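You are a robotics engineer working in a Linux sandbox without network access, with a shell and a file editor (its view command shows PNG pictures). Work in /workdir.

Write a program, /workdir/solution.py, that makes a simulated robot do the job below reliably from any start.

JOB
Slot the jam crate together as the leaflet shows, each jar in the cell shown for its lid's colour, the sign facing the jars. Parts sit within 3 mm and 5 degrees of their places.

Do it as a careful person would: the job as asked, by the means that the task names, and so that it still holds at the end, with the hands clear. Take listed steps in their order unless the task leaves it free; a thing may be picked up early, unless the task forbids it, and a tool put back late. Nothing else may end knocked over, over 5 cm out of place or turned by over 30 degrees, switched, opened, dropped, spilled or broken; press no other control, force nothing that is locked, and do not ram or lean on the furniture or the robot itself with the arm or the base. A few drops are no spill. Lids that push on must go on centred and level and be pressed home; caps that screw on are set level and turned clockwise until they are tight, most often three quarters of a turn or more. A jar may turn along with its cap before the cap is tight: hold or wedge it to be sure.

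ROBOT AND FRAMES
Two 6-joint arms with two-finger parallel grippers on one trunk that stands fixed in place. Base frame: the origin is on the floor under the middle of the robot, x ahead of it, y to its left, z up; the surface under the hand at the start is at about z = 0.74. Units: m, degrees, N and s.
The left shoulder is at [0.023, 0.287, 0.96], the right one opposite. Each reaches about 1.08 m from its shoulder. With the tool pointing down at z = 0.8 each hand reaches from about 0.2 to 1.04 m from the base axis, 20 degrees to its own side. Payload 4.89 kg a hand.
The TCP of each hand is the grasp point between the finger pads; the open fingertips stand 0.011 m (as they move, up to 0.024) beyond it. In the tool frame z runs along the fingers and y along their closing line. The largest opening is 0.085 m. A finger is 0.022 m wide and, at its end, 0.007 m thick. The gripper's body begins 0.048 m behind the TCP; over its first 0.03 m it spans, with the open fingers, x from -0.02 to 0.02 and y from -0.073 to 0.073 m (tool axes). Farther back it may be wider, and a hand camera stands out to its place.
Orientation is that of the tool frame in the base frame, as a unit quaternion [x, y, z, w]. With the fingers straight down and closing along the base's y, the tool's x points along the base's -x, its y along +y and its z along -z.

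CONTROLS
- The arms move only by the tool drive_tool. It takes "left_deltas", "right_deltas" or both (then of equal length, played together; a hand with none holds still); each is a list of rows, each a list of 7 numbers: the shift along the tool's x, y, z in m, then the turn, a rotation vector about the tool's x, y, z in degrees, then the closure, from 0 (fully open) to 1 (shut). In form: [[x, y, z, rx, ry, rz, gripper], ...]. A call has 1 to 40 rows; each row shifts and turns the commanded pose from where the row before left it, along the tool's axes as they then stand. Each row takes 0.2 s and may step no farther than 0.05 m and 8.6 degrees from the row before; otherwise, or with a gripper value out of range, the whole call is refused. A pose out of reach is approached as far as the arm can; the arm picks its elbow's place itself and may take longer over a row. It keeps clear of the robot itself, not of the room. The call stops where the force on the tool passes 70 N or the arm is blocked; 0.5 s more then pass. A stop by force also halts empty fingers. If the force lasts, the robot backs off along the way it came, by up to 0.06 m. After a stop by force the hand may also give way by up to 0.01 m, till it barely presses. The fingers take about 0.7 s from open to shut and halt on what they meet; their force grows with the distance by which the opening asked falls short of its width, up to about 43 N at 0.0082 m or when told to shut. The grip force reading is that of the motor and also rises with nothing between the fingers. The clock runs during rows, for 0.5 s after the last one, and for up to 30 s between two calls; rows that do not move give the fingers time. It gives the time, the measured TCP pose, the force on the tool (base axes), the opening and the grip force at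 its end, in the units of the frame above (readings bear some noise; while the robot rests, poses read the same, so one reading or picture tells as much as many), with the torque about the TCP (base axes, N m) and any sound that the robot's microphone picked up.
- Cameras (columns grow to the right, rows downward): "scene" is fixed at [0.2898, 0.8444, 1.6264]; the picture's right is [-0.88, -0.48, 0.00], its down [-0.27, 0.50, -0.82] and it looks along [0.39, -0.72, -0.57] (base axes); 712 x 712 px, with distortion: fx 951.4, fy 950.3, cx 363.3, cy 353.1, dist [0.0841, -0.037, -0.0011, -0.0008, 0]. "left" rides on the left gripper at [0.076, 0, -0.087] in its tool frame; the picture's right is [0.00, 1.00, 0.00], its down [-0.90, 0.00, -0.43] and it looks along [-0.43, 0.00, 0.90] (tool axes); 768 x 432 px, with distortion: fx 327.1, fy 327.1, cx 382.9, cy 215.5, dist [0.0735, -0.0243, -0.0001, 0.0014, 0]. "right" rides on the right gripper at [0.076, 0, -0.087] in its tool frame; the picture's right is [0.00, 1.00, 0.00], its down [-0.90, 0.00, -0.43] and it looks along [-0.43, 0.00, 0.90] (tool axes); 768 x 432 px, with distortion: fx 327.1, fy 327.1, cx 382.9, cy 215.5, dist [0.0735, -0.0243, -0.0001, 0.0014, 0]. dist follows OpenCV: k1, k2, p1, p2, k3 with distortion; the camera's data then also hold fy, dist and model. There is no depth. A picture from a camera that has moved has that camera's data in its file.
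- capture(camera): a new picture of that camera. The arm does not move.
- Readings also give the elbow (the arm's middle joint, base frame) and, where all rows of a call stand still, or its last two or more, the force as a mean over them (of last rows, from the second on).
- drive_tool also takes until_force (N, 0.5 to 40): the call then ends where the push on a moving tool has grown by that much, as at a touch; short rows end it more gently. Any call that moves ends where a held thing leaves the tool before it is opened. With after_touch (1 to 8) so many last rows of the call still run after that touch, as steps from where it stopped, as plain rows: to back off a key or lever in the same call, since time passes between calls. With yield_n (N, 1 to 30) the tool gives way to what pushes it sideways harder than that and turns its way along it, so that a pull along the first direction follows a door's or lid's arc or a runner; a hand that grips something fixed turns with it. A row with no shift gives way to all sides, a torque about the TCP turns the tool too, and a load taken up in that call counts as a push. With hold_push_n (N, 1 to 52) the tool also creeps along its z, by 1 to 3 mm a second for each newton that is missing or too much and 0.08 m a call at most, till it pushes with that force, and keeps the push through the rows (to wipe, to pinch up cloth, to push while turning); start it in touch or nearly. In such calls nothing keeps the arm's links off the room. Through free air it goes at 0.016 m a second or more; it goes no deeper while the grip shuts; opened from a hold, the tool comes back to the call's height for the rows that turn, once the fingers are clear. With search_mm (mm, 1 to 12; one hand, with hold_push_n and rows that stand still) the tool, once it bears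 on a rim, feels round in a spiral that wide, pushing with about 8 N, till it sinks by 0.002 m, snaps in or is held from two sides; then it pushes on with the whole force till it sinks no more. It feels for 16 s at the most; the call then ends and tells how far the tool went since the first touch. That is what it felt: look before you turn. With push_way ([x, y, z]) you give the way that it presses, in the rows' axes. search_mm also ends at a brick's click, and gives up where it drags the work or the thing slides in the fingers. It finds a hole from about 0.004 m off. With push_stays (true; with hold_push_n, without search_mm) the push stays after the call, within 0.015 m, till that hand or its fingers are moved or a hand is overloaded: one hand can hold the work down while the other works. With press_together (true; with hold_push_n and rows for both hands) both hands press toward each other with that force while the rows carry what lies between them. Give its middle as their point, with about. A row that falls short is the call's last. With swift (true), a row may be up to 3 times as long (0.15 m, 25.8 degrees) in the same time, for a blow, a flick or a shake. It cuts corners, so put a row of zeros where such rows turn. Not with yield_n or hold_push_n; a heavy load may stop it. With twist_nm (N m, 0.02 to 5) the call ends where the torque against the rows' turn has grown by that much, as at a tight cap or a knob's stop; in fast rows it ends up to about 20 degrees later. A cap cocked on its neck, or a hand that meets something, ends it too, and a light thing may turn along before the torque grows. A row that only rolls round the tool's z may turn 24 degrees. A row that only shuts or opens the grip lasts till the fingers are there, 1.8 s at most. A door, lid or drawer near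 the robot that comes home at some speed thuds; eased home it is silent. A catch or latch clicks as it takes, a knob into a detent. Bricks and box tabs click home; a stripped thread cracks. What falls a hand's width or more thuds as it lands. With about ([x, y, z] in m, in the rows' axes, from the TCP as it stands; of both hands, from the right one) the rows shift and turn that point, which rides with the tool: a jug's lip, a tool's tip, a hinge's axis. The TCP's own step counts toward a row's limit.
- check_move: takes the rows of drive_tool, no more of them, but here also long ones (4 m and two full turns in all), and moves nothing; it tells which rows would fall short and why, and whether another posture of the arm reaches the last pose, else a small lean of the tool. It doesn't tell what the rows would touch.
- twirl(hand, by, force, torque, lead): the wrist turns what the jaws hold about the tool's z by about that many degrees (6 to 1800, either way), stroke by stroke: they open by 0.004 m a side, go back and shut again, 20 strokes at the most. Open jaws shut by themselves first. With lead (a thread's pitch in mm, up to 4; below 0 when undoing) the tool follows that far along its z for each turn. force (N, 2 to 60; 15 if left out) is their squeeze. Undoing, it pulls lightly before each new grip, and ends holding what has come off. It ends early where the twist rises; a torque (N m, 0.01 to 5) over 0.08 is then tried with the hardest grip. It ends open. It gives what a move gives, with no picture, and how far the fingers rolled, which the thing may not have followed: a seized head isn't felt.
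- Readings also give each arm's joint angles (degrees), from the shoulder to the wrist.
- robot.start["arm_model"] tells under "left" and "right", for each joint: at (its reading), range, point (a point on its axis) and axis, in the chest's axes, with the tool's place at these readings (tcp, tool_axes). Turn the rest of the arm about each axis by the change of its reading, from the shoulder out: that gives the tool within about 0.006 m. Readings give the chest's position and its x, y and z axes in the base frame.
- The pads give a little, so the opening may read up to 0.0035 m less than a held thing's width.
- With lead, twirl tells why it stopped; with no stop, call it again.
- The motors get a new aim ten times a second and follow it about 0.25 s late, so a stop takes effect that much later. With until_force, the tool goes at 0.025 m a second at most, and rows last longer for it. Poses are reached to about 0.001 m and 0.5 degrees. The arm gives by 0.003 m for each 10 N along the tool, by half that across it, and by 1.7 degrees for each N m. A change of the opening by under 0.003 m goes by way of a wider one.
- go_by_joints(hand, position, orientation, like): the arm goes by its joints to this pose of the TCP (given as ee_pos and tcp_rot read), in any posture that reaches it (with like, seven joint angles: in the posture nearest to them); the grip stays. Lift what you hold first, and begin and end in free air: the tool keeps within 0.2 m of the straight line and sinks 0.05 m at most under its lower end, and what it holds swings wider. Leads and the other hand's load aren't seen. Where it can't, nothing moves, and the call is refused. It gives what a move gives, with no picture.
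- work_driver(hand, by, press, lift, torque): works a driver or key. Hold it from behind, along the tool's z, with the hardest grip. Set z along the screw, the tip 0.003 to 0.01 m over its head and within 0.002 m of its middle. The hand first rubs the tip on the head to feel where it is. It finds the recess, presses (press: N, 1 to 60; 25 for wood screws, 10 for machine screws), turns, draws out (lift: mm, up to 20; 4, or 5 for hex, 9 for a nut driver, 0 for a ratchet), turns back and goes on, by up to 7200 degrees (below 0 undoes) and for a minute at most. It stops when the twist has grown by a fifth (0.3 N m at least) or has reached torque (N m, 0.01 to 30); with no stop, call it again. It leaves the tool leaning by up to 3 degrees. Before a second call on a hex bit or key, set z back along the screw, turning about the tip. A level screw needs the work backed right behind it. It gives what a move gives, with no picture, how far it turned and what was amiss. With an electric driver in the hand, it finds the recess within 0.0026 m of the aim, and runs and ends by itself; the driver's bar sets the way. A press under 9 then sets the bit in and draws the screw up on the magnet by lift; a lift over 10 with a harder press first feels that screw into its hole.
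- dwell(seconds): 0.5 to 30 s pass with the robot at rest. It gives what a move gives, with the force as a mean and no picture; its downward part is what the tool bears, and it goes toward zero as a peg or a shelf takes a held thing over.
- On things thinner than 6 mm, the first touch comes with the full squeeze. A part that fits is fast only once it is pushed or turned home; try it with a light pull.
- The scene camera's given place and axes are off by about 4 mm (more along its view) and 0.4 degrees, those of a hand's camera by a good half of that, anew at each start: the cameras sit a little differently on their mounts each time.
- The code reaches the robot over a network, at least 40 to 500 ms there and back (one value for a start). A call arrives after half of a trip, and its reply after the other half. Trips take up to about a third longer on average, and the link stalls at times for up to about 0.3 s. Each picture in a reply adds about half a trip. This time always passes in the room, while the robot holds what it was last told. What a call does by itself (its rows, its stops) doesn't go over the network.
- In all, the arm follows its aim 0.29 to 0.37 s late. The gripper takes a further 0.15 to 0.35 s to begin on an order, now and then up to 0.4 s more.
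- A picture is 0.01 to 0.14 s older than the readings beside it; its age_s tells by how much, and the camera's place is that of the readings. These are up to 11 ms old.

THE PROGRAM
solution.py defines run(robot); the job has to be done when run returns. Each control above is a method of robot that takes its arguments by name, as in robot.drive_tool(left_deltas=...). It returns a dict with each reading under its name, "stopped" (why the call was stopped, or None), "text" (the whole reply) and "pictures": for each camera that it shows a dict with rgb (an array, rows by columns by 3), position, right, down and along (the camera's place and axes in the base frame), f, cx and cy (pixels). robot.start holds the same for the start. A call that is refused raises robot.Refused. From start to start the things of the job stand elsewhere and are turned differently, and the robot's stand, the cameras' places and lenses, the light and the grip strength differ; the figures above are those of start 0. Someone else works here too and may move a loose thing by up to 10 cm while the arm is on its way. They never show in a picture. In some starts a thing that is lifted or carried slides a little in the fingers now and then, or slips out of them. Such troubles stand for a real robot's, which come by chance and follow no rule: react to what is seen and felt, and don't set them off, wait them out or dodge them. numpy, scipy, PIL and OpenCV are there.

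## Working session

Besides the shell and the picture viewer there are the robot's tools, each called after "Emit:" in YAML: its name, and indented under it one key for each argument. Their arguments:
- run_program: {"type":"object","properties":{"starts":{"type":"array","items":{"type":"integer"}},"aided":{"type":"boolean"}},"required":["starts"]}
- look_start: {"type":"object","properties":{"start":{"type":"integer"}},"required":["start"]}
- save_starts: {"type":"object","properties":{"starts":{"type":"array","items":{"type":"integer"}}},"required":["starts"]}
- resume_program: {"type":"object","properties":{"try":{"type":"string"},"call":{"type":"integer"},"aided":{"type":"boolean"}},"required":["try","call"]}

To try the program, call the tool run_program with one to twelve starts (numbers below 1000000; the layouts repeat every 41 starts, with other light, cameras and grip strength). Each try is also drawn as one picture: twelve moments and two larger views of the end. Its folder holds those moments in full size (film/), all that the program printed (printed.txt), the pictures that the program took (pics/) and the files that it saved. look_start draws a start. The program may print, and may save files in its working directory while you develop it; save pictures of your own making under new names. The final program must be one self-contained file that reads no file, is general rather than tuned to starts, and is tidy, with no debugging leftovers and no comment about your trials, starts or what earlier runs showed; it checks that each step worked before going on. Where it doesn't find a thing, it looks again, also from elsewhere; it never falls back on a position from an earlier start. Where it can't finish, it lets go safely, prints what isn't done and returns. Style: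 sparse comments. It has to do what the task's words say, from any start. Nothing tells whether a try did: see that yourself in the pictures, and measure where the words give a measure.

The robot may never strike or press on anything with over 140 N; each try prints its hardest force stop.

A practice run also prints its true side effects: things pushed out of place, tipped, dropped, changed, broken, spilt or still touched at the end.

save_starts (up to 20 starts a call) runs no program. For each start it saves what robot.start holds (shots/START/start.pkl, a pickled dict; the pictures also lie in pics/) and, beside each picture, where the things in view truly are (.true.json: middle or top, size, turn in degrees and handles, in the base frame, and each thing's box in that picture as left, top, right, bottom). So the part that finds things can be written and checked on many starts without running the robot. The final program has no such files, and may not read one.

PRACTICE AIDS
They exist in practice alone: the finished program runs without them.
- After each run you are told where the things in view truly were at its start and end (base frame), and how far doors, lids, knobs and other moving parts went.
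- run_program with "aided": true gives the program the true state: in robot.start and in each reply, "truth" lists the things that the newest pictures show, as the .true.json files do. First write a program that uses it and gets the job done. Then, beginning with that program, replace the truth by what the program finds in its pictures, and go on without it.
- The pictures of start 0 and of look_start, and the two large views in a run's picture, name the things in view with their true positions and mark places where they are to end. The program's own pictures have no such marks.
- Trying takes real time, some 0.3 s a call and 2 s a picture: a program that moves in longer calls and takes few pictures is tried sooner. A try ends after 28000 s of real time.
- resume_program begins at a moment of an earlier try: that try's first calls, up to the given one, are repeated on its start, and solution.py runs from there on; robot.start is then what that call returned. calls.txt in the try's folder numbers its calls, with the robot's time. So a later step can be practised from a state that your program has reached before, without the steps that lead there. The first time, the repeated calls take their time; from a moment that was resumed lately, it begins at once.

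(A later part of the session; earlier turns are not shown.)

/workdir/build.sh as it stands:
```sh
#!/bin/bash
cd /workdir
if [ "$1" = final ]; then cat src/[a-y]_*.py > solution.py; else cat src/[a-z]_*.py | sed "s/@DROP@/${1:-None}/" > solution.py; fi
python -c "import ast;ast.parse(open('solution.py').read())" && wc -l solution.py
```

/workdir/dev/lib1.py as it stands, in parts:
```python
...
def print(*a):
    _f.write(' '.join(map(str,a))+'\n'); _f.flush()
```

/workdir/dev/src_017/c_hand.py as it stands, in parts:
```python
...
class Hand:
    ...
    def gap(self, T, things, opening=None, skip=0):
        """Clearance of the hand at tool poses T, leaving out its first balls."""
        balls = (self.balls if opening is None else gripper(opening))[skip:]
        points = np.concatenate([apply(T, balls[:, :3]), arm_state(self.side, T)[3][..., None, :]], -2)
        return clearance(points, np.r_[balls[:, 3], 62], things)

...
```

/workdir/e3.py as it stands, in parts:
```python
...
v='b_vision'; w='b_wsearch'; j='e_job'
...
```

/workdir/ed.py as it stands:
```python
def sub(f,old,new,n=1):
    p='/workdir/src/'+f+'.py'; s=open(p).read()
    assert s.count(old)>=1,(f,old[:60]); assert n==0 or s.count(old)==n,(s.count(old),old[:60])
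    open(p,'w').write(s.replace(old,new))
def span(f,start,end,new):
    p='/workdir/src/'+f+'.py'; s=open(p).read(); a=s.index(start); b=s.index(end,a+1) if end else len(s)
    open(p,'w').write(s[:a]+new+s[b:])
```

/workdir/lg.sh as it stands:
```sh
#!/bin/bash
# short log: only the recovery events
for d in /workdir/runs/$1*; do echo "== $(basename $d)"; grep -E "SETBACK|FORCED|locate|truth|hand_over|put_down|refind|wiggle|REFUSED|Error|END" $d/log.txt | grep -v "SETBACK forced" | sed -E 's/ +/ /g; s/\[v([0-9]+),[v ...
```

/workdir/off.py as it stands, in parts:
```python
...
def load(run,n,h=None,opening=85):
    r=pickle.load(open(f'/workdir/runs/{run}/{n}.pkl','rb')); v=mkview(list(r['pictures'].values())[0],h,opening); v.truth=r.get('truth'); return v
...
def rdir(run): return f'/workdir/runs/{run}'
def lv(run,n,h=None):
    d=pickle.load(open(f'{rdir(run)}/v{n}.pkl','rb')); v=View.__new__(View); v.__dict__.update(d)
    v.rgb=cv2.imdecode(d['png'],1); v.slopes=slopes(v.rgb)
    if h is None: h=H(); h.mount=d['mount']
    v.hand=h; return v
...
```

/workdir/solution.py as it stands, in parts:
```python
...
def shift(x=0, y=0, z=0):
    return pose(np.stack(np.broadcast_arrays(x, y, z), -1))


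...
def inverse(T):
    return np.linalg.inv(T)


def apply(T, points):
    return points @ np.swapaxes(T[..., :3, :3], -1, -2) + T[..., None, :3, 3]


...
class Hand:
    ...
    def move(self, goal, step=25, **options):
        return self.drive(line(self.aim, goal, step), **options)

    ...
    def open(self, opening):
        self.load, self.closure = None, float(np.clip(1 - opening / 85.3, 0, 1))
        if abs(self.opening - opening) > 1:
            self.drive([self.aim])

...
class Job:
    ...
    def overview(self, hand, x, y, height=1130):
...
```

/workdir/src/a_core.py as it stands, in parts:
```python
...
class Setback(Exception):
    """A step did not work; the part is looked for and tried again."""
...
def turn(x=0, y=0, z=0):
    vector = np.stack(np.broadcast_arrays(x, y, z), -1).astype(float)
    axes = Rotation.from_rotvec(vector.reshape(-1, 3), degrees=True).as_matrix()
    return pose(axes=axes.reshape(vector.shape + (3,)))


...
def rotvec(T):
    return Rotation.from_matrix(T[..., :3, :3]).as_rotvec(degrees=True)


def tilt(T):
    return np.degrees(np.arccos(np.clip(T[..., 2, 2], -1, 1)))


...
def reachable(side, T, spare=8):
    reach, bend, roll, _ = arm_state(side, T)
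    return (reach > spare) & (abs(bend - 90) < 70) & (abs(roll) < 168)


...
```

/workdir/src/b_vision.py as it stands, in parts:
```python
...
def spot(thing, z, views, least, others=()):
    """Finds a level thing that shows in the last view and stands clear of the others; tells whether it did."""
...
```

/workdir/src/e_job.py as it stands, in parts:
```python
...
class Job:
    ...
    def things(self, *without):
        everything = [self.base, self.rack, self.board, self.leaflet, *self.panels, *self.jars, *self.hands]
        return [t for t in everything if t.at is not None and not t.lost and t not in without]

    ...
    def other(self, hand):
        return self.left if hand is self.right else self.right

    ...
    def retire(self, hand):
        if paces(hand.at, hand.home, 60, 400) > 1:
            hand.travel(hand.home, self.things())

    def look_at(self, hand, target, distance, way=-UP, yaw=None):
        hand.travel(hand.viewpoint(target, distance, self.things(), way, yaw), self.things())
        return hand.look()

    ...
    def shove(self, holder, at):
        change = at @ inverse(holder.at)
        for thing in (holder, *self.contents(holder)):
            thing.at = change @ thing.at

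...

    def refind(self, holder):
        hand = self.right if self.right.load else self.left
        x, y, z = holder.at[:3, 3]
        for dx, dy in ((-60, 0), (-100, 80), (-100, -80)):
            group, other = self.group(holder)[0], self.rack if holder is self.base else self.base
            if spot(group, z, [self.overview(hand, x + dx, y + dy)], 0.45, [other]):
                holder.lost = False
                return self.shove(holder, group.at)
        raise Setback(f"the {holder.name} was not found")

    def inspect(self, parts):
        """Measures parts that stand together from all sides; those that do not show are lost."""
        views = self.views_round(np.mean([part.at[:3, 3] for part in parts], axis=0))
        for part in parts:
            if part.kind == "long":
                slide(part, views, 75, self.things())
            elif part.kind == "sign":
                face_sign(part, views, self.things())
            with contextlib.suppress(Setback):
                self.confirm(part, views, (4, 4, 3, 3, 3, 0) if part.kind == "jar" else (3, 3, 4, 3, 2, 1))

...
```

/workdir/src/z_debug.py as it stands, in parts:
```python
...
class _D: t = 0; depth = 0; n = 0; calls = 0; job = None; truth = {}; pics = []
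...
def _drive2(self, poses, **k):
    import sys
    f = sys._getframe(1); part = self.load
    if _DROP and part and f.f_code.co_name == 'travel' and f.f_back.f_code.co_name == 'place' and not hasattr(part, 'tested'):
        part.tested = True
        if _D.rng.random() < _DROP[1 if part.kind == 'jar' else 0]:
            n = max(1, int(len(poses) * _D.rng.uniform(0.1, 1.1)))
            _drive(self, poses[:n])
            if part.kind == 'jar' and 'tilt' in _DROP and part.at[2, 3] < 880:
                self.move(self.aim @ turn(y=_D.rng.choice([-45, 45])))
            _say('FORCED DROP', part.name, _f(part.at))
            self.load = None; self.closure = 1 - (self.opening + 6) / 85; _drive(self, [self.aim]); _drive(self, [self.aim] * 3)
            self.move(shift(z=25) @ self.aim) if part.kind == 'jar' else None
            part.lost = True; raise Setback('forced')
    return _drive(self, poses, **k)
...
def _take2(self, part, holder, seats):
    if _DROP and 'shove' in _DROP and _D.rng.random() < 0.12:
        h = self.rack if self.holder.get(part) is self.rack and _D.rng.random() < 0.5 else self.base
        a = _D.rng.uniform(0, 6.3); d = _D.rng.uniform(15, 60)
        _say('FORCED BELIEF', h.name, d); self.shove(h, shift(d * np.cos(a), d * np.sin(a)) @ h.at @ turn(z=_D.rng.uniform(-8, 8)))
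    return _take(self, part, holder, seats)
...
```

```bash
cd /workdir && cat > mkresume.py <<'E'
# python mkresume.py run n : appends to solution.py a survey that restores the state at view n
from off import *
run,n=sys.argv[1],int(sys.argv[2]); v=lv(run,n)
m={}
for k in range(n+1):
    d=pickle.load(open(f'{rdir(run)}/v{k}.pkl','rb')); m[d['side']]=d['mount'].tolist()
W=[(nm,None if at is None else at.tolist(),bool(l)) for nm,k,at,l in v.world]
lost=sys.argv[3:]
open('solution.py','a').write(f'''
def _restore(self, height):
    W, M = {W!r}, {m!r}
    for t, (nm, at, l) in zip([self.base, self.rack, self.board, self.leaflet] + self.panels + self.jars, W):
        t.at, t.lost = None if at is None else np.array(at), l or nm in {lost!r}
    for h in self.hands: h.mount = np.array(M[h.side])
    for p in self.panels + self.jars:
        self.holder[p] = None if p.lost else self.base if abs(apply(inverse(self.base.at), p.at[None, :3, 3])[0, :2]).max() < 105 else None if p.kind == 'jar' else self.rack
    for h in self.hands: h.move(shift(z=max(0, 960 - h.at[2, 3])) @ h.aim, 15)
    self.overview(self.left, 700, 300); self.overview(self.right, 700, -330); self.stands[self.base] = self.base.at
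Job.survey = _restore; Job.make_room = lambda self: None
''')
print('call',v.call)
E
./build.sh && python mkresume.py 018_start11 119 sign; grep -n "^ *4[01][0-9]" runs/018_start11/calls.txt | cut -c1-100 | sed -n 6,14p
```

```text
1965 solution.py
call 411
405:405 1166.6 s drive_tool
406:406 1166.9 s capture
407:407 1169.3 s drive_tool
408:408 1169.6 s capture
409:409 1188.0 s drive_tool
410:410 1196.7 s drive_tool
411:411 1196.9 s capture
412:412 1198.3 s go_by_joints
413:413 1201.0 s drive_tool
```

Emit:
resume_program:
  try: "018_start11"
  call: 408
  aided: true

```text
start 11: the program ran to its end; ended at 1980 s after 320 calls; force stops 0; side effects: none; picture: runs/019_start11/film.png
truly, at the start (base frame, m): jam crate base middle [0.849, -0.02, 0.746], turned -99.0 degrees; crate end middle [0.674, 0.25, 0.773], turned -90.0 degrees; short divider middle [0.746, 0.25, 0.773], turned -90.0 degrees; short divider middle [0.782, 0.25, 0.773], turned -90.0 degrees; crate end middle [0.71, 0.25, 0.773], turned -90.0 degrees; crate side middle [0.818, 0.25, 0.768], turned -90.0 degrees; long divider middle [0.89, 0.25, 0.768], turned -90.0 degrees; crate side middle [0.854, 0.25, 0.768], turned -90.0 degrees; crate sign middle [0.926, 0.25, 0.817], turned -90.0 degrees; strawberry taster jar middle [0.822, -0.215, 0.786], turned -81.0 degrees; apricot taster jar middle [0.721, -0.219, 0.786], turned -105.0 degrees; lemon curd taster jar middle [0.792, -0.491, 0.782], turned 55.0 degrees; gooseberry taster jar middle [0.664, -0.436, 0.778], turned -143.0 degrees; bilberry taster jar middle [0.936, -0.248, 0.778], turned -93.0 degrees; damson taster jar middle [0.626, -0.232, 0.778], turned 19.0 degrees; taster jar board middle [0.805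, -0.34, 0.744], turned -90.0 degrees
truly, at the end (base frame, m): jam crate base middle [0.782, -0.017, 0.746], turned -98.0 degrees; crate end middle [0.784, 0.082, 0.766], turned -8.0 degrees; short divider middle [0.766, -0.049, 0.766], turned 172.0 degrees; short divider middle [0.775, 0.017, 0.766], turned -8.0 degrees; crate end middle [0.757, -0.114, 0.766], turned -8.0 degrees; crate side middle [0.705, -0.006, 0.772], turned -98.0 degrees; long divider middle [0.77, -0.016, 0.772], turned -98.0 degrees; crate side middle [0.836, -0.026, 0.772], turned -98.0 degrees; crate sign middle [0.864, -0.029, 0.81], turned -98.0 degrees; strawberry taster jar middle [0.747, 0.054, 0.79], turned -59.0 degrees; apricot taster jar middle [0.739, -0.011, 0.79], turned -84.0 degrees; lemon curd taster jar middle [0.73, -0.077, 0.79], turned 93.0 degrees; gooseberry taster jar middle [0.813, 0.044, 0.79], turned -106.0 degrees; bilberry taster jar middle [0.803, -0.019, 0.79], turned -72.0 degrees; damson taster jar middle [0.794, -0.085, 0.79], turned 25.0 degrees; orange t-shirt middle [0.721, 0.511, 0.751], its own corners (two of the hem, then the upper outer ends) [[0.84, 0.535, 0.753], [0.838, 0.469, 0.749], [0.752, 0.441, 0.749], [0.753, 0.584, 0.751]], the middle of its top edge [0.846, 0.514, 0.748], 27% lying open
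The crate is assembled and filled, and its sign is up.
t 1980.0 pics 93 setbacks 0
```

```bash
cd /workdir; ./lg.sh 019; grep -nE "search|rake|clear_round|grasp|hand_over|put_down|bring" runs/019_start11/log.txt | cut -c1-150 | head -40
```

```text
== 019_start11
 1  19 1220.9 locate sign v2.. True q0.84 [962.1 255.8 763.5] tilt 107.3 pitch -0.3 head -91
 1  19 1220.9 truth 1.47 crate sign [0.96,0.26,0.76] 107 -90.00
 1  38 1294.5 locate sign v7.. True q0.83 [972.1 255.5 761.6] tilt 105.5 pitch -0.3 head -90
 1  38 1294.5 truth 1.61 crate sign [0.97,0.25,0.76] 105 -90.00
 1  57 1365.3 locate sign v12.. True q0.79 [987. 255.4 758.9] tilt 103.3 pitch -0.2 head -90
 1  57 1365.3 truth 1.43 crate sign [0.99,0.25,0.76] 103 -90.00
 1  66 1402.3 hand_over left hand rack A(2, 4, 4)
 1  320 1980.0 END cpu 78 pics 93
1:   6 1185.2 bring end base A(2, 4, 4)
2:   6 1185.2 bring end base A(2, 4, 4)
3:   6 1185.2 bring short divider base A(2, 4, 4)
4:   6 1185.2 bring short divider base A(2, 4, 4)
5:   6 1185.2 bring sign rack A(2, 4, 4)
6:   6 1185.2  search sign
12:  19 1220.9  rake sign
15:  25 1258.9  search sign
21:  38 1294.5  rake sign
24:  44 1333.3  search sign
30:  57 1365.3  grasp left hand sign <[ -40.   -17.5 -142.3] [-63.7  63.7  72.7]> 28.00
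35:  66 1402.3  hand_over left hand rack A(2, 4, 4)
38:  71 1419.2   grasp right hand sign <[-10.   0. -11.] [  0. 170.   0.]> 6.00
53:  89 1459.1 bring end base A(2, 4, 4)
54:  89 1459.1 bring end base A(2, 4, 4)
55:  89 1459.1 bring short divider base A(2, 4, 4)
56:  89 1459.1 bring short divider base A(2, 4, 4)
57:  89 1459.1 bring long divider base A(2, 4, 4)
58:  89 1459.1  grasp left hand long divider <[ 0.  0. -4.] [  0. 180.   0.]> 6.00
85: 112 1515.6 bring side base A(2, 4, 4)
86: 112 1515.6  grasp left hand side <[ 0.  0. -4.] [  0. 180.   0.]> 6.00
113: 132 1554.2 bring side base A(2, 4, 4)
114: 132 1554.2  grasp left hand side <[  0.   0. -11.] [  0. 180.   0.]> 6.00
153: 167 1637.8 bring green jar base A(24, 4, 4)
154: 168 1647.0  grasp right hand green jar <[-0.  -0.   6.5] [ 23.5 178.5   0. ]> 44.00
169: 183 1678.6 bring blue jar base A(24, 4, 4)
170: 183 1678.6  grasp right hand blue jar <[-0.  -0.   6.5] [  0. 180.   0.]> 44.00
185: 198 1708.1 bring purple jar base A(24, 4, 4)
186: 198 1708.1  grasp right hand purple jar <[-0.  -0.   6.5] [  0. 180.   0.]> 44.00
201: 213 1737.8 bring red jar base A(24, 4, 4)
202: 213 1737.8  grasp right hand red jar <[-0.  -0.   6.5] [  0. 180.   0.]> 44.00
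217: 228 1766.3 bring orange jar base A(24, 4, 4)
218: 228 1766.3  grasp right hand orange jar <[-0.  -0.   6.5] [  0. 180.   0.]> 44.00
233: 243 1795.8 bring yellow jar base A(24, 4, 4)
234: 243 1795.8  grasp right hand yellow jar <[-0.  -0.   6.5] [ 23.5 178.5   0. ]> 44.00
249: 258 1827.9 bring sign base A(1, 4, 4)
250: 258 1827.9  grasp left hand sign <[  0.   0. -11.] [173.9  -0.   46.6]> 6.00
275: 282 1885.0  grasp left hand sign <[  0.   0. -11.] [  0. 150.   0.]> 6.00
```

```bash
cd /workdir && sed -n 12,14p runs/019_start11/log.txt | cut -c1-200; python - <<'E'
from ed import *
sub('z_debug','''                self.move(self.aim @ turn(y=_D.rng.choice([-45, 45])))''','''                c = [T for T in (part.at @ shift(z=-50) @ turn(z=a) @ turn(y=66) @ shift(z=50) @ inverse(self.hold) for a in _D.rng.permutation(12) * 30) if reachable(self.side, T) and tilt(T @ turn(x=180)) < 70 and self.gap(T, _D.job.things(part, self)) > 5 and abs(rotvec(inverse(self.aim) @ T)[2]) < 50 and abs(rotvec(inverse(self.aim) @ T)[0]) < 20]
                if c: self.move(c[0])''')
E
./build.sh "(0,0.35,3,'tilt','shove')" && python mkresume.py 018_start7 97; sed -n 309,316p runs/018_start7/calls.txt
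```

```text
  19 1220.9  rake sign
  23 1254.5      drive left 16 {'until_force': 3} [964.6 261.7 793.1] F [1.5, -1.0, 0.8] w 0.0001 stopped in row 14 (left hand): the force on the tool changed by as muc
  24 1257.0      drive left 8 {'hold_push_n': 4} [994.2 261.4 785.4] F [0.5, -0.2, 2.0] w 0.0001 
1966 solution.py
call 318
309 752.6 s drive_tool
310 754.6 s drive_tool
311 756.2 s drive_tool
312 757.6 s drive_tool
313 758.6 s drive_tool
314 759.7 s drive_tool
315 761.7 s drive_tool
316 763.3 s drive_tool
```

Emit:
resume_program:
  try: "018_start7"
  call: 318
  aided: true

```text
start 7: the program ran to its end; ended at 1328 s after 214 calls; force stops 0; side effects: none; picture: runs/020_start7/film.png
truly, at the start (base frame, m): jam crate base middle [0.815, 0.052, 0.746], turned -93.0 degrees; crate end middle [0.674, 0.35, 0.773], turned -90.0 degrees; short divider middle [0.746, 0.35, 0.773], turned -90.0 degrees; short divider middle [0.782, 0.35, 0.773], turned -90.0 degrees; crate end middle [0.71, 0.35, 0.773], turned -90.0 degrees; crate side middle [0.818, 0.35, 0.768], turned -90.0 degrees; long divider middle [0.89, 0.35, 0.768], turned -90.0 degrees; crate side middle [0.854, 0.35, 0.768], turned -90.0 degrees; crate sign middle [0.926, 0.35, 0.817], turned -90.0 degrees; strawberry taster jar middle [0.876, -0.338, 0.786], turned -61.0 degrees; apricot taster jar middle [0.718, -0.126, 0.786], turned 166.0 degrees; lemon curd taster jar middle [0.733, -0.244, 0.786], turned 70.0 degrees; bilberry taster jar middle [0.835, -0.149, 0.786], turned -82.0 degrees; damson taster jar middle [0.627, -0.192, 0.778], turned -154.0 degrees; crate panel stand middle [0.8, 0.35, 0.753], turned -90.0 degrees; taster jar board middle [0.805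, -0.24, 0.744], turned -90.0 degrees
truly, at the end (base frame, m): jam crate base middle [0.815, 0.053, 0.746], turned -93.0 degrees; crate end middle [0.809, 0.153, 0.766], turned 177.0 degrees; short divider middle [0.802, 0.021, 0.766], turned 177.0 degrees; short divider middle [0.806, 0.087, 0.766], turned 177.0 degrees; crate end middle [0.799, -0.045, 0.766], turned 177.0 degrees; crate side middle [0.738, 0.057, 0.772], turned -93.0 degrees; long divider middle [0.804, 0.054, 0.772], turned -93.0 degrees; crate side middle [0.87, 0.05, 0.772], turned -93.0 degrees; crate sign middle [0.898, 0.048, 0.81], turned -93.0 degrees; strawberry taster jar middle [0.775, 0.121, 0.79], turned -30.0 degrees; apricot taster jar middle [0.77, 0.056, 0.79], turned -157.0 degrees; lemon curd taster jar middle [0.768, -0.01, 0.79], turned 82.0 degrees; gooseberry taster jar middle [0.84, 0.119, 0.79], turned 91.0 degrees; bilberry taster jar middle [0.836, 0.051, 0.79], turned -71.0 degrees; damson taster jar middle [0.834, -0.013, 0.79], turned -147.0 degrees; orange t-shirt middle [0.721, 0.611, 0.751], its own corners (two of the hem, then the upper outer ends) [[0.84, 0.635, 0.753], [0.838, 0.569, 0.749], [0.752, 0.541, 0.749], [0.753, 0.684, 0.751]], the middle of its top edge [0.846, 0.614, 0.748], 27% lying open
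The crate is assembled and filled, and its sign is up.
t 1327.5 pics 62 setbacks 2
```

```bash
cd /workdir; ./lg.sh 020; grep -n "FORCED BELIEF" -A14 runs/020_start7/log.txt | cut -c1-170 | head -60
```

```text
== 020_start7
 1  32 846.1 locate green jar v7.. True q0.63 [ 825.6 -368. 793.7] tilt 31.4 pitch -31.1 head 180
 1  32 846.1 truth 0.91 gooseberry taster jar [0.82,-0.37,0.79] 31 66.00
 1  72 960.0 FORCED DROP purple jar <[775.9 -8. 884. ] [ 0.2 0.2 10.2]>
 1  89 1005.7 locate purple jar v22.. True q0.64 [760.9 -10.8 807.6] tilt 51.1 pitch 51.1 head -3
 1  89 1005.7 truth 1.32 damson taster jar [0.76,-0.01,0.81] 50 -134.00
 1  129 1117.1 FORCED DROP orange jar <[651.6 -33.1 855.7] [-0.1 0.4 4.1]>
 1  145 1156.6 locate orange jar v37.. True q0.65 [653.6 -25.6 767.5] tilt 88.8 pitch -88.8 head -54
 1  145 1156.6 truth 0.72 apricot taster jar [0.65,-0.03,0.77] 90 -157.00
 1  214 1327.5 END cpu 97 pics 62
```

```bash
cd /workdir && sed -n 1,30p runs/020_start7/log.txt | cut -c1-170; sed -i "s/_D.rng.random() < 0.12/_D.rng.random() < 0.3/" src/z_debug.py; ./build.sh "(0,0,3,'shove')"; cp -r src dev/src_020
```

```text
   6  780.4 bring end base A(2, 4, 4)
   6  780.4 bring end base A(2, 4, 4)
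   6  780.4 bring short divider base A(2, 4, 4)
   6  780.4 bring short divider base A(2, 4, 4)
   6  780.4 bring sign rack A(2, 4, 4)
   6  780.4 bring end base A(2, 4, 4)
   6  780.4 bring end base A(2, 4, 4)
   6  780.4 bring short divider base A(2, 4, 4)
   6  780.4 bring short divider base A(2, 4, 4)
   6  780.4 bring long divider base A(2, 4, 4)
   6  780.4 bring side base A(2, 4, 4)
   6  780.4 bring side base A(2, 4, 4)
   6  780.4 inspect [end,end,short divider,short divider,long divider,side]
  19  810.0     sight base [v2,v3,v4,v5,v6] q0.71 [ 0.  -0.1  0. ] [ 0.  0. -0.] @ [804.   54.7 752. ] tilt 0.0
  19  810.0     confirm end [v2,v3,v4,v5,v6] q0.68 [-0.1  0.1 -0. ] [-0.2  0.1 -0.1] @ [810.1 153.4 792. ] tilt 0.2
  19  810.0     confirm end [v2,v3,v4,v5,v6] q0.72 [ 0.1 -0.  -0.2] [-0.1  0.   0.1] @ [797.8 -44.1 791.8] tilt 0.1
  19  810.0     confirm short divider [v2,v3,v4,v5,v6] q0.75 [-0.   0.  -0.3] [ 3.8  0.1 -0.1] @ [801.9  21.8 791.7] tilt 3.8
  19  810.0     confirm short divider [v2,v3,v4,v5,v6] q0.71 [-0.  -0.   0.1] [ 0.3 -0.1 -0.1] @ [806.   87.7 792.1] tilt 0.4
  19  810.0     slide 0.0
  19  810.0     confirm long divider [v2,v3,v4,v5,v6] q0.82 [0.3 0.  0.1] [2.  0.1 0. ] @ [803.9  54.4 792.1] tilt 2.0
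  19  810.0     slide 0.0
  19  810.0     confirm side [v2,v3,v4,v5,v6] q0.82 [0.2 0.3 0.2] [-0.3  0.2 -0. ] @ [738.3  58.5 792.2] tilt 0.3
  19  810.0     slide 0.0
  19  810.0     confirm side [v2,v3,v4,v5,v6] q0.75 [ 0.3 -0.5  0.1] [ 0.8  0.  -0.1] @ [869.3  50.4 792.1] tilt 0.8
  19  810.0 bring green jar base A(24, 4, 4)
  19  810.0  search green jar
  32  846.1      fit_jar red jar [v7,v8,v9,v10,v11] q0.62 [5.8 1.7 0.6] [ 1.9  0.5 -0. ] @ [ 881.9 -337.   823.4] tilt 2.2
  32  846.1      locate green jar [v7,v8,v9,v10,v11] True q0.63 [ 825.6 -368.   793.7] tilt 31.4 pitch -31.1 head 180
  32  846.1       truth 0.91 gooseberry taster jar [0.82,-0.37,0.79] 31 66.00
  32  846.1  grasp right hand green jar <[5.4 0.  6.8] [178.7  -0.  -21.9]> 44.00
1966 solution.py
```

Emit:
run_program:
  starts: [6,14]
  aided: true

```text
start 6: the program ran to its end; ended at 770 s after 343 calls; force stops 0; side effects: none; picture: runs/021_start6/film.png
truly, at the start (base frame, m): jam crate base middle [0.785, -0.045, 0.746], turned -108.0 degrees; crate end middle [0.674, 0.25, 0.773], turned -90.0 degrees; short divider middle [0.746, 0.25, 0.773], turned -90.0 degrees; short divider middle [0.782, 0.25, 0.773], turned -90.0 degrees; crate end middle [0.71, 0.25, 0.773], turned -90.0 degrees; crate side middle [0.818, 0.25, 0.768], turned -90.0 degrees; long divider middle [0.89, 0.25, 0.768], turned -90.0 degrees; crate side middle [0.854, 0.25, 0.768], turned -90.0 degrees; crate sign middle [0.926, 0.25, 0.817], turned -90.0 degrees; strawberry taster jar middle [0.814, -0.273, 0.786], turned -40.0 degrees; apricot taster jar middle [0.644, -0.25, 0.778], turned 146.0 degrees; lemon curd taster jar middle [0.666, -0.358, 0.778], turned 118.0 degrees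; gooseberry taster jar middle [0.858, -0.49, 0.783], turned 44.0 degrees; bilberry taster jar middle [0.773, -0.39, 0.786], turned -166.0 degrees; damson taster jar middle [1.039, -0.387, 0.778], turned 12.0 degrees; taster jar board middle [0.805, -0.34, 0.744], turned -90.0 degrees
truly, at the end (base frame, m): jam crate base middle [0.758, -0.036, 0.746], turned -107.0 degrees; crate end middle [0.775, 0.062, 0.766], turned -17.0 degrees; short divider middle [0.738, -0.065, 0.766], turned -17.0 degrees; short divider middle [0.756, -0.001, 0.766], turned -17.0 degrees; crate end middle [0.719, -0.128, 0.766], turned -17.0 degrees; crate side middle [0.684, -0.014, 0.772], turned -107.0 degrees; long divider middle [0.747, -0.033, 0.772], turned -107.0 degrees; crate side middle [0.81, -0.052, 0.772], turned -106.0 degrees; crate sign middle [0.837, -0.06, 0.81], turned -107.0 degrees; strawberry taster jar middle [0.735, 0.04, 0.79], turned -12.0 degrees; apricot taster jar middle [0.716, -0.022, 0.79], turned 163.0 degrees; lemon curd taster jar middle [0.697, -0.087, 0.79], turned 146.0 degrees; gooseberry taster jar middle [0.798, 0.021, 0.79], turned 88.0 degrees; bilberry taster jar middle [0.779, -0.043, 0.79], turned -138.0 degrees; damson taster jar middle [0.759, -0.106, 0.79], turned 23.0 degrees; orange t-shirt middle [0.721, 0.511, 0.751], its own corners (two of the hem, then the upper outer ends) [[0.84, 0.535, 0.753], [0.838, 0.469, 0.749], [0.752, 0.441, 0.749], [0.753, 0.584, 0.751]], the middle of its top edge [0.846, 0.514, 0.748], 27% lying open
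The crate is assembled and filled, and its sign is up.
t 769.7 pics 110 setbacks 0

start 14: the program ran to its end; ended at 746 s after 303 calls; force stops 0; side effects: none; picture: runs/021_start14/film.png
truly, at the start (base frame, m): jam crate base middle [0.888, 0.149, 0.746], turned 175.0 degrees; crate end middle [0.724, 0.4, 0.773], turned -90.0 degrees; short divider middle [0.796, 0.4, 0.773], turned -90.0 degrees; short divider middle [0.832, 0.4, 0.773], turned -90.0 degrees; crate end middle [0.76, 0.4, 0.773], turned -90.0 degrees; crate side middle [0.868, 0.4, 0.768], turned -90.0 degrees; long divider middle [0.94, 0.4, 0.768], turned -90.0 degrees; crate side middle [0.904, 0.4, 0.768], turned -90.0 degrees; crate sign middle [0.976, 0.4, 0.817], turned -90.0 degrees; strawberry taster jar middle [0.908, -0.051, 0.784], turned -154.0 degrees; apricot taster jar middle [0.696, 0.076, 0.778], turned -124.0 degrees; lemon curd taster jar middle [0.78, -0.086, 0.786], turned -23.0 degrees; gooseberry taster jar middle [0.789, -0.348, 0.782], turned -29.0 degrees; bilberry taster jar middle [0.875, -0.201, 0.786], turned -63.0 degrees; damson taster jar middle [1.108, -0.296, 0.778], turned -64.0 degrees; crate panel stand middle [0.85, 0.4, 0.753], turned -90.0 degrees
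truly, at the end (base frame, m): jam crate base middle [0.789, 0.113, 0.746], turned 177.0 degrees; crate end middle [0.691, 0.13, 0.766], turned -93.0 degrees; short divider middle [0.823, 0.123, 0.766], turned -93.0 degrees; short divider middle [0.757, 0.126, 0.766], turned -93.0 degrees; crate end middle [0.889, 0.119, 0.766], turned -93.0 degrees; crate side middle [0.794, 0.19, 0.772], turned 177.0 degrees; long divider middle [0.79, 0.124, 0.772], turned 177.0 degrees; crate side middle [0.787, 0.058, 0.772], turned 177.0 degrees; crate sign middle [0.702, 0.399, 0.817], turned -90.0 degrees; strawberry taster jar middle [0.908, -0.051, 0.784], turned -154.0 degrees; apricot taster jar middle [0.691, -0.049, 0.778], turned -138.0 degrees; lemon curd taster jar middle [0.78, -0.086, 0.786], turned -23.0 degrees; gooseberry taster jar middle [0.858, 0.09, 0.79], turned -81.0 degrees; bilberry taster jar middle [0.658, -0.156, 0.778], turned 180.0 degrees; damson taster jar middle [1.108, -0.296, 0.778], turned -64.0 degrees
Stopped: the blue jar could not be put in place: the right hand was held up.
Not in place: sign, red jar, orange jar, yellow jar, blue jar, purple jar
t 746.0 pics 91 setbacks 15
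```

```bash
cd /workdir; ./lg.sh 021; grep -n "bring green jar" -A90 runs/021_start14/log.txt | cut -c1-220 | head -90
```

```text
== 021_start14
 1  135 341.9 FORCED BELIEF rack 32.464585431730896
 1  174 419.1 FORCED BELIEF rack 16.334975644737423
 1  196 465.8 FORCED BELIEF base 47.4915100451764
 1  205 488.0 SETBACK the base is not where it was
 1  205 488.0 refind base
 1  222 532.7 FORCED BELIEF base 19.43525957802364
 1  275 668.4 FORCED BELIEF base 41.30409421753055
 1  285 687.8 SETBACK the base is not where it was
 1  285 687.8 refind base
 1  286 693.5 SETBACK the right hand was held up
 1  286 693.5 refind base
 1  287 696.3 SETBACK the right hand was held up
 1  287 696.3 refind base
 1  288 699.1 SETBACK the right hand was held up
 1  288 699.1 refind base
 1  289 702.1 SETBACK the right hand was held up
 1  289 702.1 refind base
 1  290 704.9 SETBACK the right hand was held up
 1  290 704.9 refind base
 1  291 707.8 SETBACK the right hand was held up
 1  291 707.8 refind base
 1  292 710.8 SETBACK the right hand was held up
 1  292 710.8 refind base
 1  293 713.6 SETBACK the right hand was held up
 1  293 713.6 refind base
 1  294 716.4 SETBACK the right hand was held up
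 1  294 716.4 refind base
 1  295 719.2 SETBACK the right hand was held up
 1  295 719.2 refind base
 1  296 722.0 SETBACK the right hand was held up
 1  296 722.0 refind base
 1  297 724.8 SETBACK the right hand was held up
 1  297 724.8 refind base
 1  298 727.6 SETBACK the right hand was held up
 1  298 727.6 put_down right hand
 1  303 746.0 END cpu 100 pics 91
== 021_start6
 1  304 673.3 FORCED BELIEF base 30.910327411526282
 1  343 769.7 END cpu 84 pics 110
280: 258  621.9 bring green jar base A(24, 4, 4)
281- 260  636.6  grasp right hand green jar <[ 1.4 -5.3  6.8] [-135.4  103.9   16.6]> 44.00
282- 263  642.4      fit_jar green jar [v84] q0.64 [-0.6  1.1  0.1] [-0.1 -0.4  0. ] @ [ 787.7 -355.1  818.7] tilt 11.0
283- 265  646.7      drive right 9 {'until_force': 6} [ 789.2 -361.5  823.8] F [1.0, 1.1, 0.1] w 0.0622 
284- 266  646.7      fit_jar green jar [v85] q0.65 [ 0.2 -0.3  0.3] [ 0.3  0.3 -0. ] @ [ 787.9 -355.4  818.9] tilt 11.3
285- 267  649.5  lift right hand 8
286- 268  651.0      drive right 3 {'until_force': 8} [ 789.4 -361.6  836.3] F [-0.8, -0.3, -2.3] w 0.0435 
287- 268  651.0  place right hand base <[-66.  33.  76.] [  0.   0. 135.]>
288- 270  657.5      sight base [v86] q0.81 [ 1. -0.  0.] [ 0.   0.  -0.1] @ [787.2 121.6 752. ] tilt 0.0
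289- 270  657.5      check_hold green jar [v86] q0.59 [ 1.6  0.6 -0.3] [ 0.  -0.2  0. ] @ [849.5  83.1 883.2] tilt 0.3
290- 270  657.5      check_hold green jar [v86] q0.59 [ 1.6  0.6 -0.3] [-0.  -0.2 -0. ] @ [849.5  83.1 883.2] tilt 0.3
291- 270  657.5      check_hold green jar [v86] q0.59 [1.2 0.3 0.2] [-0.7 -0.3 -0. ] @ [850.   83.4 882.9] tilt 0.9
292- 272  664.3      drive right 20 {'until_force': 3} [848.2  79.2 833.8] F [-0.2, 0.8, -2.0] w 0.0435 stopped in row 20 (right hand): the force on the tool changed by as mu
293- 272  664.3  release right hand base <[850.4  83.5 828. ] [ -0.   -0.  -49.5]>
294- 275  668.4      sight base [v87] q0.78 [-0.1  0.   0. ] [ 0.  0. -0.] @ [787.4 121.5 752. ] tilt 0.0
295- 275  668.4      fit_jar green jar [v87] q0.66 [ 0.3 -1.   0.2] [-0.6  0.2 -0. ] @ [850.   82.6 828.2] tilt 0.7
296- 275  668.4 bring blue jar base A(24, 4, 4)
297- 275  668.4  FORCED BELIEF base 41.30409421753055
298- 275  668.4  grasp right hand blue jar <[ 2.7 -4.7  6.8] [-149.    86.    18.3]> 44.00
299- 278  673.9      fit_jar blue jar [v88] q0.63 [-0.6  0.1  0.6] [0.1 0.5 0. ] @ [ 874.3 -200.9  823.4] tilt 0.2
300- 280  678.2      drive right 9 {'until_force': 6} [ 877.2 -205.   829.6] F [0.0, -1.4, 0.2] w 0.0614 
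301- 281  678.2      fit_jar blue jar [v89] q0.61 [ 0.1 -0.2  0.3] [ 0.3  0.2 -0. ] @ [ 874.4 -201.   823.7] tilt 0.5
302- 282  681.0  lift right hand 8
303- 283  682.5      drive right 3 {'until_force': 8} [ 877.1 -205.6  842.3] F [-0.3, -0.2, -1.8] w 0.0441 
304- 283  682.5  place right hand base <[ 0. 33. 76.] [  0.   0. 135.]>
305- 285  687.8      sight base [v90] q0.13 [-3.3  1.   0. ] [ 0.   0.  -1.7] @ [825.9 141.5 752. ] tilt 0.0
306- 285  687.8      sight base [v90] q0.30 [-4.8 19.9  0. ] [0.  0.  3.2] @ [825.3 122.5 752. ] tilt 0.0
307- 285  687.8   SETBACK the base is not where it was
308- 285  687.8  refind base
309- 286  693.5   SETBACK the right hand was held up
310- 286  693.5  refind base
311- 287  696.3   SETBACK the right hand was held up
312- 287  696.3  refind base
313- 288  699.1   SETBACK the right hand was held up
314- 288  699.1  refind base
315- 289  702.1   SETBACK the right hand was held up
316- 289  702.1  refind base
317- 290  704.9   SETBACK the right hand was held up
318- 290  704.9  refind base
319- 291  707.8   SETBACK the right hand was held up
320- 291  707.8  refind base
321- 292  710.8   SETBACK the right hand was held up
322- 292  710.8  refind base
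323- 293  713.6   SETBACK the right hand was held up
324- 293  713.6  refind base
325- 294  716.4   SETBACK the right hand was held up
326- 294  716.4  refind base
327- 295  719.2   SETBACK the right hand was held up
328- 295  719.2  refind base
329- 296  722.0   SETBACK the right hand was held up
330- 296  722.0  refind base
331- 297  724.8   SETBACK the right hand was held up
332- 297  724.8  refind base
333- 298  727.6   SETBACK the right hand was held up
334- 298  727.6 put_down right hand
335- 300  737.9     drive right 21 {'until_force': 4} [ 707.7 -152.1  826.7] F [-0.3, -0.1, -1.3] w 0.0441 stopped in row 17 (right hand): the force on the tool changed by as mu
336- 303  746.0 END cpu 100 pics 91
```

```bash
cd /workdir && python - <<'E'
from ed import *
span('e_job','    def refind(self, holder):','    def inspect(self, parts):','''    def refind(self, holder):
        hand = self.right if self.right.load else self.left
        others = [t for t in (self.base, self.rack, hand.load) if t and t is not holder]
        self.retire(self.other(hand))
        if not hand.load:
            hand.open(85)
        for way in ((0.3, 0, -1), (0.3, 0.4, -1), (0.3, -0.4, -1)):
            view, group = self.look_at(hand, holder.at[:3, 3], 420, np.array(way)), self.group(holder)[0]
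            if spot(group, holder.at[2, 3], [view], 0.45, others):
                holder.lost = False
                return self.shove(holder, group.at)
        raise Setback(f"the {holder.name} was not found")

''')
E
./build.sh "(0,0,3,'shove')"; grep -n "refind" -A6 runs/021_start14/log.txt | head -9 | cut -c1-170
```

```text
1969 solution.py
216: 205  488.0  refind base
217- 208  499.1  place left hand base <[  0. -66.  40.] [0. 0. 0.]>
218- 211  513.5      sight base [v66] q0.68 [0.2 0.4 0. ] [ 0.  0. -0.] @ [788.5 121.1 752. ] tilt 0.0
219- 212  513.5      side_view base [v67] q0.76 [ 1.1 -0.4  0. ] [ 0.   0.  -0.1] @ [787.4 121.6 752. ] tilt 0.0
220- 212  513.5      check_hold side [v66,v67] q0.74 [-0.   0.2  0.3] [0.  0.2 0.1] @ [793.2 186.8 864.5] tilt 0.2
221- 212  513.5      check_hold side [v66,v67] q0.74 [-0.   0.2  0.3] [0.  0.2 0.1] @ [793.2 186.8 864.5] tilt 0.2
222- 212  513.5      slide 0.0
--
308: 285  687.8  refind base
```

Emit:
run_program:
  starts: [14]
  aided: true

```text
start 14: the program ran to its end; ended at 943 s after 393 calls; force stops 0; side effects: none; picture: runs/022_start14/film.png
truly, at the start (base frame, m): jam crate base middle [0.888, 0.149, 0.746], turned 175.0 degrees; crate end middle [0.724, 0.4, 0.773], turned -90.0 degrees; short divider middle [0.796, 0.4, 0.773], turned -90.0 degrees; short divider middle [0.832, 0.4, 0.773], turned -90.0 degrees; crate end middle [0.76, 0.4, 0.773], turned -90.0 degrees; crate side middle [0.868, 0.4, 0.768], turned -90.0 degrees; long divider middle [0.94, 0.4, 0.768], turned -90.0 degrees; crate side middle [0.904, 0.4, 0.768], turned -90.0 degrees; crate sign middle [0.976, 0.4, 0.817], turned -90.0 degrees; strawberry taster jar middle [0.908, -0.051, 0.784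], turned -154.0 degrees; apricot taster jar middle [0.696, 0.076, 0.778], turned -124.0 degrees; lemon curd taster jar middle [0.78, -0.086, 0.786], turned -23.0 degrees; gooseberry taster jar middle [0.789, -0.348, 0.782], turned -29.0 degrees; bilberry taster jar middle [0.875, -0.201, 0.786], turned -63.0 degrees; damson taster jar middle [1.108, -0.296, 0.778], turned -64.0 degrees; crate panel stand middle [0.85, 0.4, 0.753], turned -90.0 degrees
truly, at the end (base frame, m): jam crate base middle [0.787, 0.109, 0.746], turned 176.0 degrees; crate end middle [0.689, 0.127, 0.766], turned -94.0 degrees; short divider middle [0.821, 0.118, 0.766], turned -94.0 degrees; short divider middle [0.755, 0.123, 0.766], turned -94.0 degrees; crate end middle [0.887, 0.114, 0.766], turned -94.0 degrees; crate side middle [0.793, 0.186, 0.772], turned 176.0 degrees; long divider middle [0.789, 0.12, 0.772], turned 176.0 degrees; crate side middle [0.783, 0.055, 0.772], turned 176.0 degrees; crate sign middle [0.782, 0.027, 0.81], turned 176.0 degrees; strawberry taster jar middle [0.854, 0.147, 0.79], turned -127.0 degrees; apricot taster jar middle [0.791, 0.154, 0.79], turned -172.0 degrees; lemon curd taster jar middle [0.725, 0.159, 0.79], turned -12.0 degrees; gooseberry taster jar middle [0.852, 0.082, 0.79], turned -49.0 degrees; bilberry taster jar middle [0.787, 0.088, 0.79], turned -37.0 degrees; damson taster jar middle [0.719, 0.091, 0.79], turned -38.0 degrees
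The crate is assembled and filled, and its sign is up.
t 942.6 pics 126 setbacks 4
```

```bash
cd /workdir; ./lg.sh 022; cp -r src dev/src_022; cat chk.py; ./build.sh final; awk 'length>120' solution.py | wc -l; awk 'length>125 {print FILENAME": "FNR": "length}' src/[a-y]*.py
```

```text
== 022_start14
 1  139 341.5 FORCED BELIEF rack 49.98978014934381
 1  143 354.8 SETBACK the rack is not where it was
 1  143 354.8 refind rack
 1  149 376.4 SETBACK the sign is not where it was
 1  162 406.0 locate sign v51.. True q0.70 [949.3 400.1 816.8] tilt 4.3 pitch 0.1 head -90
 1  162 406.0 truth 0.38 crate sign [0.95,0.40,0.82] 4 -90.00
 1  178 449.0 FORCED BELIEF rack 19.939346822489505
 1  254 615.1 FORCED BELIEF base 40.52752454590632
 1  266 650.7 SETBACK the base is not where it was
 1  266 650.7 refind base
 1  305 737.7 FORCED BELIEF base 41.30409421753055
 1  315 757.5 SETBACK the base is not where it was
 1  315 757.5 refind base
 1  393 942.6 END cpu 122 pics 126
import numpy as np
D={137:((789,110,175),[(860,150),(792,153),(727,160),(853,83),(787,89),(721,93)],[(691,129),(823,118),(757,124),(889,112)]),
62:((742,-13,-98),[(707,58),(699,-7),(689,-73),(773,49),(765,-17),(754,-81)],[(744,87),(726,-44),(735,21),(717,-109)]),
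64:((816,109,-90),[(771,174),(772,110),(771,44),(839,175),(838,110),(837,42)],[(805,208),(804,75),(805,142),(804,10)]),
65:((753,6,4),[(690,-42),(757,-38),(823,-34),(685,24),(752,27),(817,31)],[(655,-12),(787,-4),(721,-8),(852,1)]),
66:((794,-10,0),[(729,-56),(794,-54),(860,-54),(729,12),(794,11),(860,11)],[(695,-22),(827,-21),(761,-22),(893,-21)]),
68:((821,34,96),[(872,-28),(866,39),(858,104),(807,-33),(801,31),(793,97)],[(823,133),(836,2),(829,68),(842,-64)]),
69:((826,-1,-80),[(771,57),(783,-8),(794,-73),(837,69),(848,4),(859,-62)],[(798,95),(820,-35),(809,30),(832,-100)]),
71:((840,93,-83),[(789,153),(797,88),(805,22),(853,161),(862,96),(869,30)],[(816,190),(832,59),(824,125),(840,-6)]),
57:((799,128,-97),[(762,198),(755,134),(747,68),(829,192),(821,126),(813,61)],[(799,228),(784,97),(791,162),(776,31)]),
58:((768,-50,-99),[(734,22),(724,-43),(715,-108),(799,11),(790,-54),(779,-118)],[(771,49),(752,-81),(761,-16),(742,-147)]),
60:((718,60,6),[(657,9),(723,16),(787,21),(650,75),(715,81),(781,86)],[(620,38),(751,51),(686,45),(817,58)]),
61:((818,19,-88),[(770,84),(774,18),(776,-48),(837,85),(840,20),(841,-46)],[(803,118),(807,-14),(805,52),(809,-80)])}
for k,((x,y,a),J,C) in D.items():
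    C=np.array(C,float); c=C.mean(0); u=np.array([np.cos(np.radians(a)),np.sin(np.radians(a))]); s=np.round((C-c)@u/33)*33
    u=s@(C-c); u/=np.linalg.norm(u); v=np.array([-u[1],u[0]])
    e=[np.linalg.norm(np.array(p)-c-66*(i%3-1)*u-(66*(i//3)-33)*v) for i,p in enumerate(J)]
    print(k,np.round(e,1))
1855 solution.py
13
src/b_wsearch.py: 72: 131
src/e_job.py: 638: 127
```

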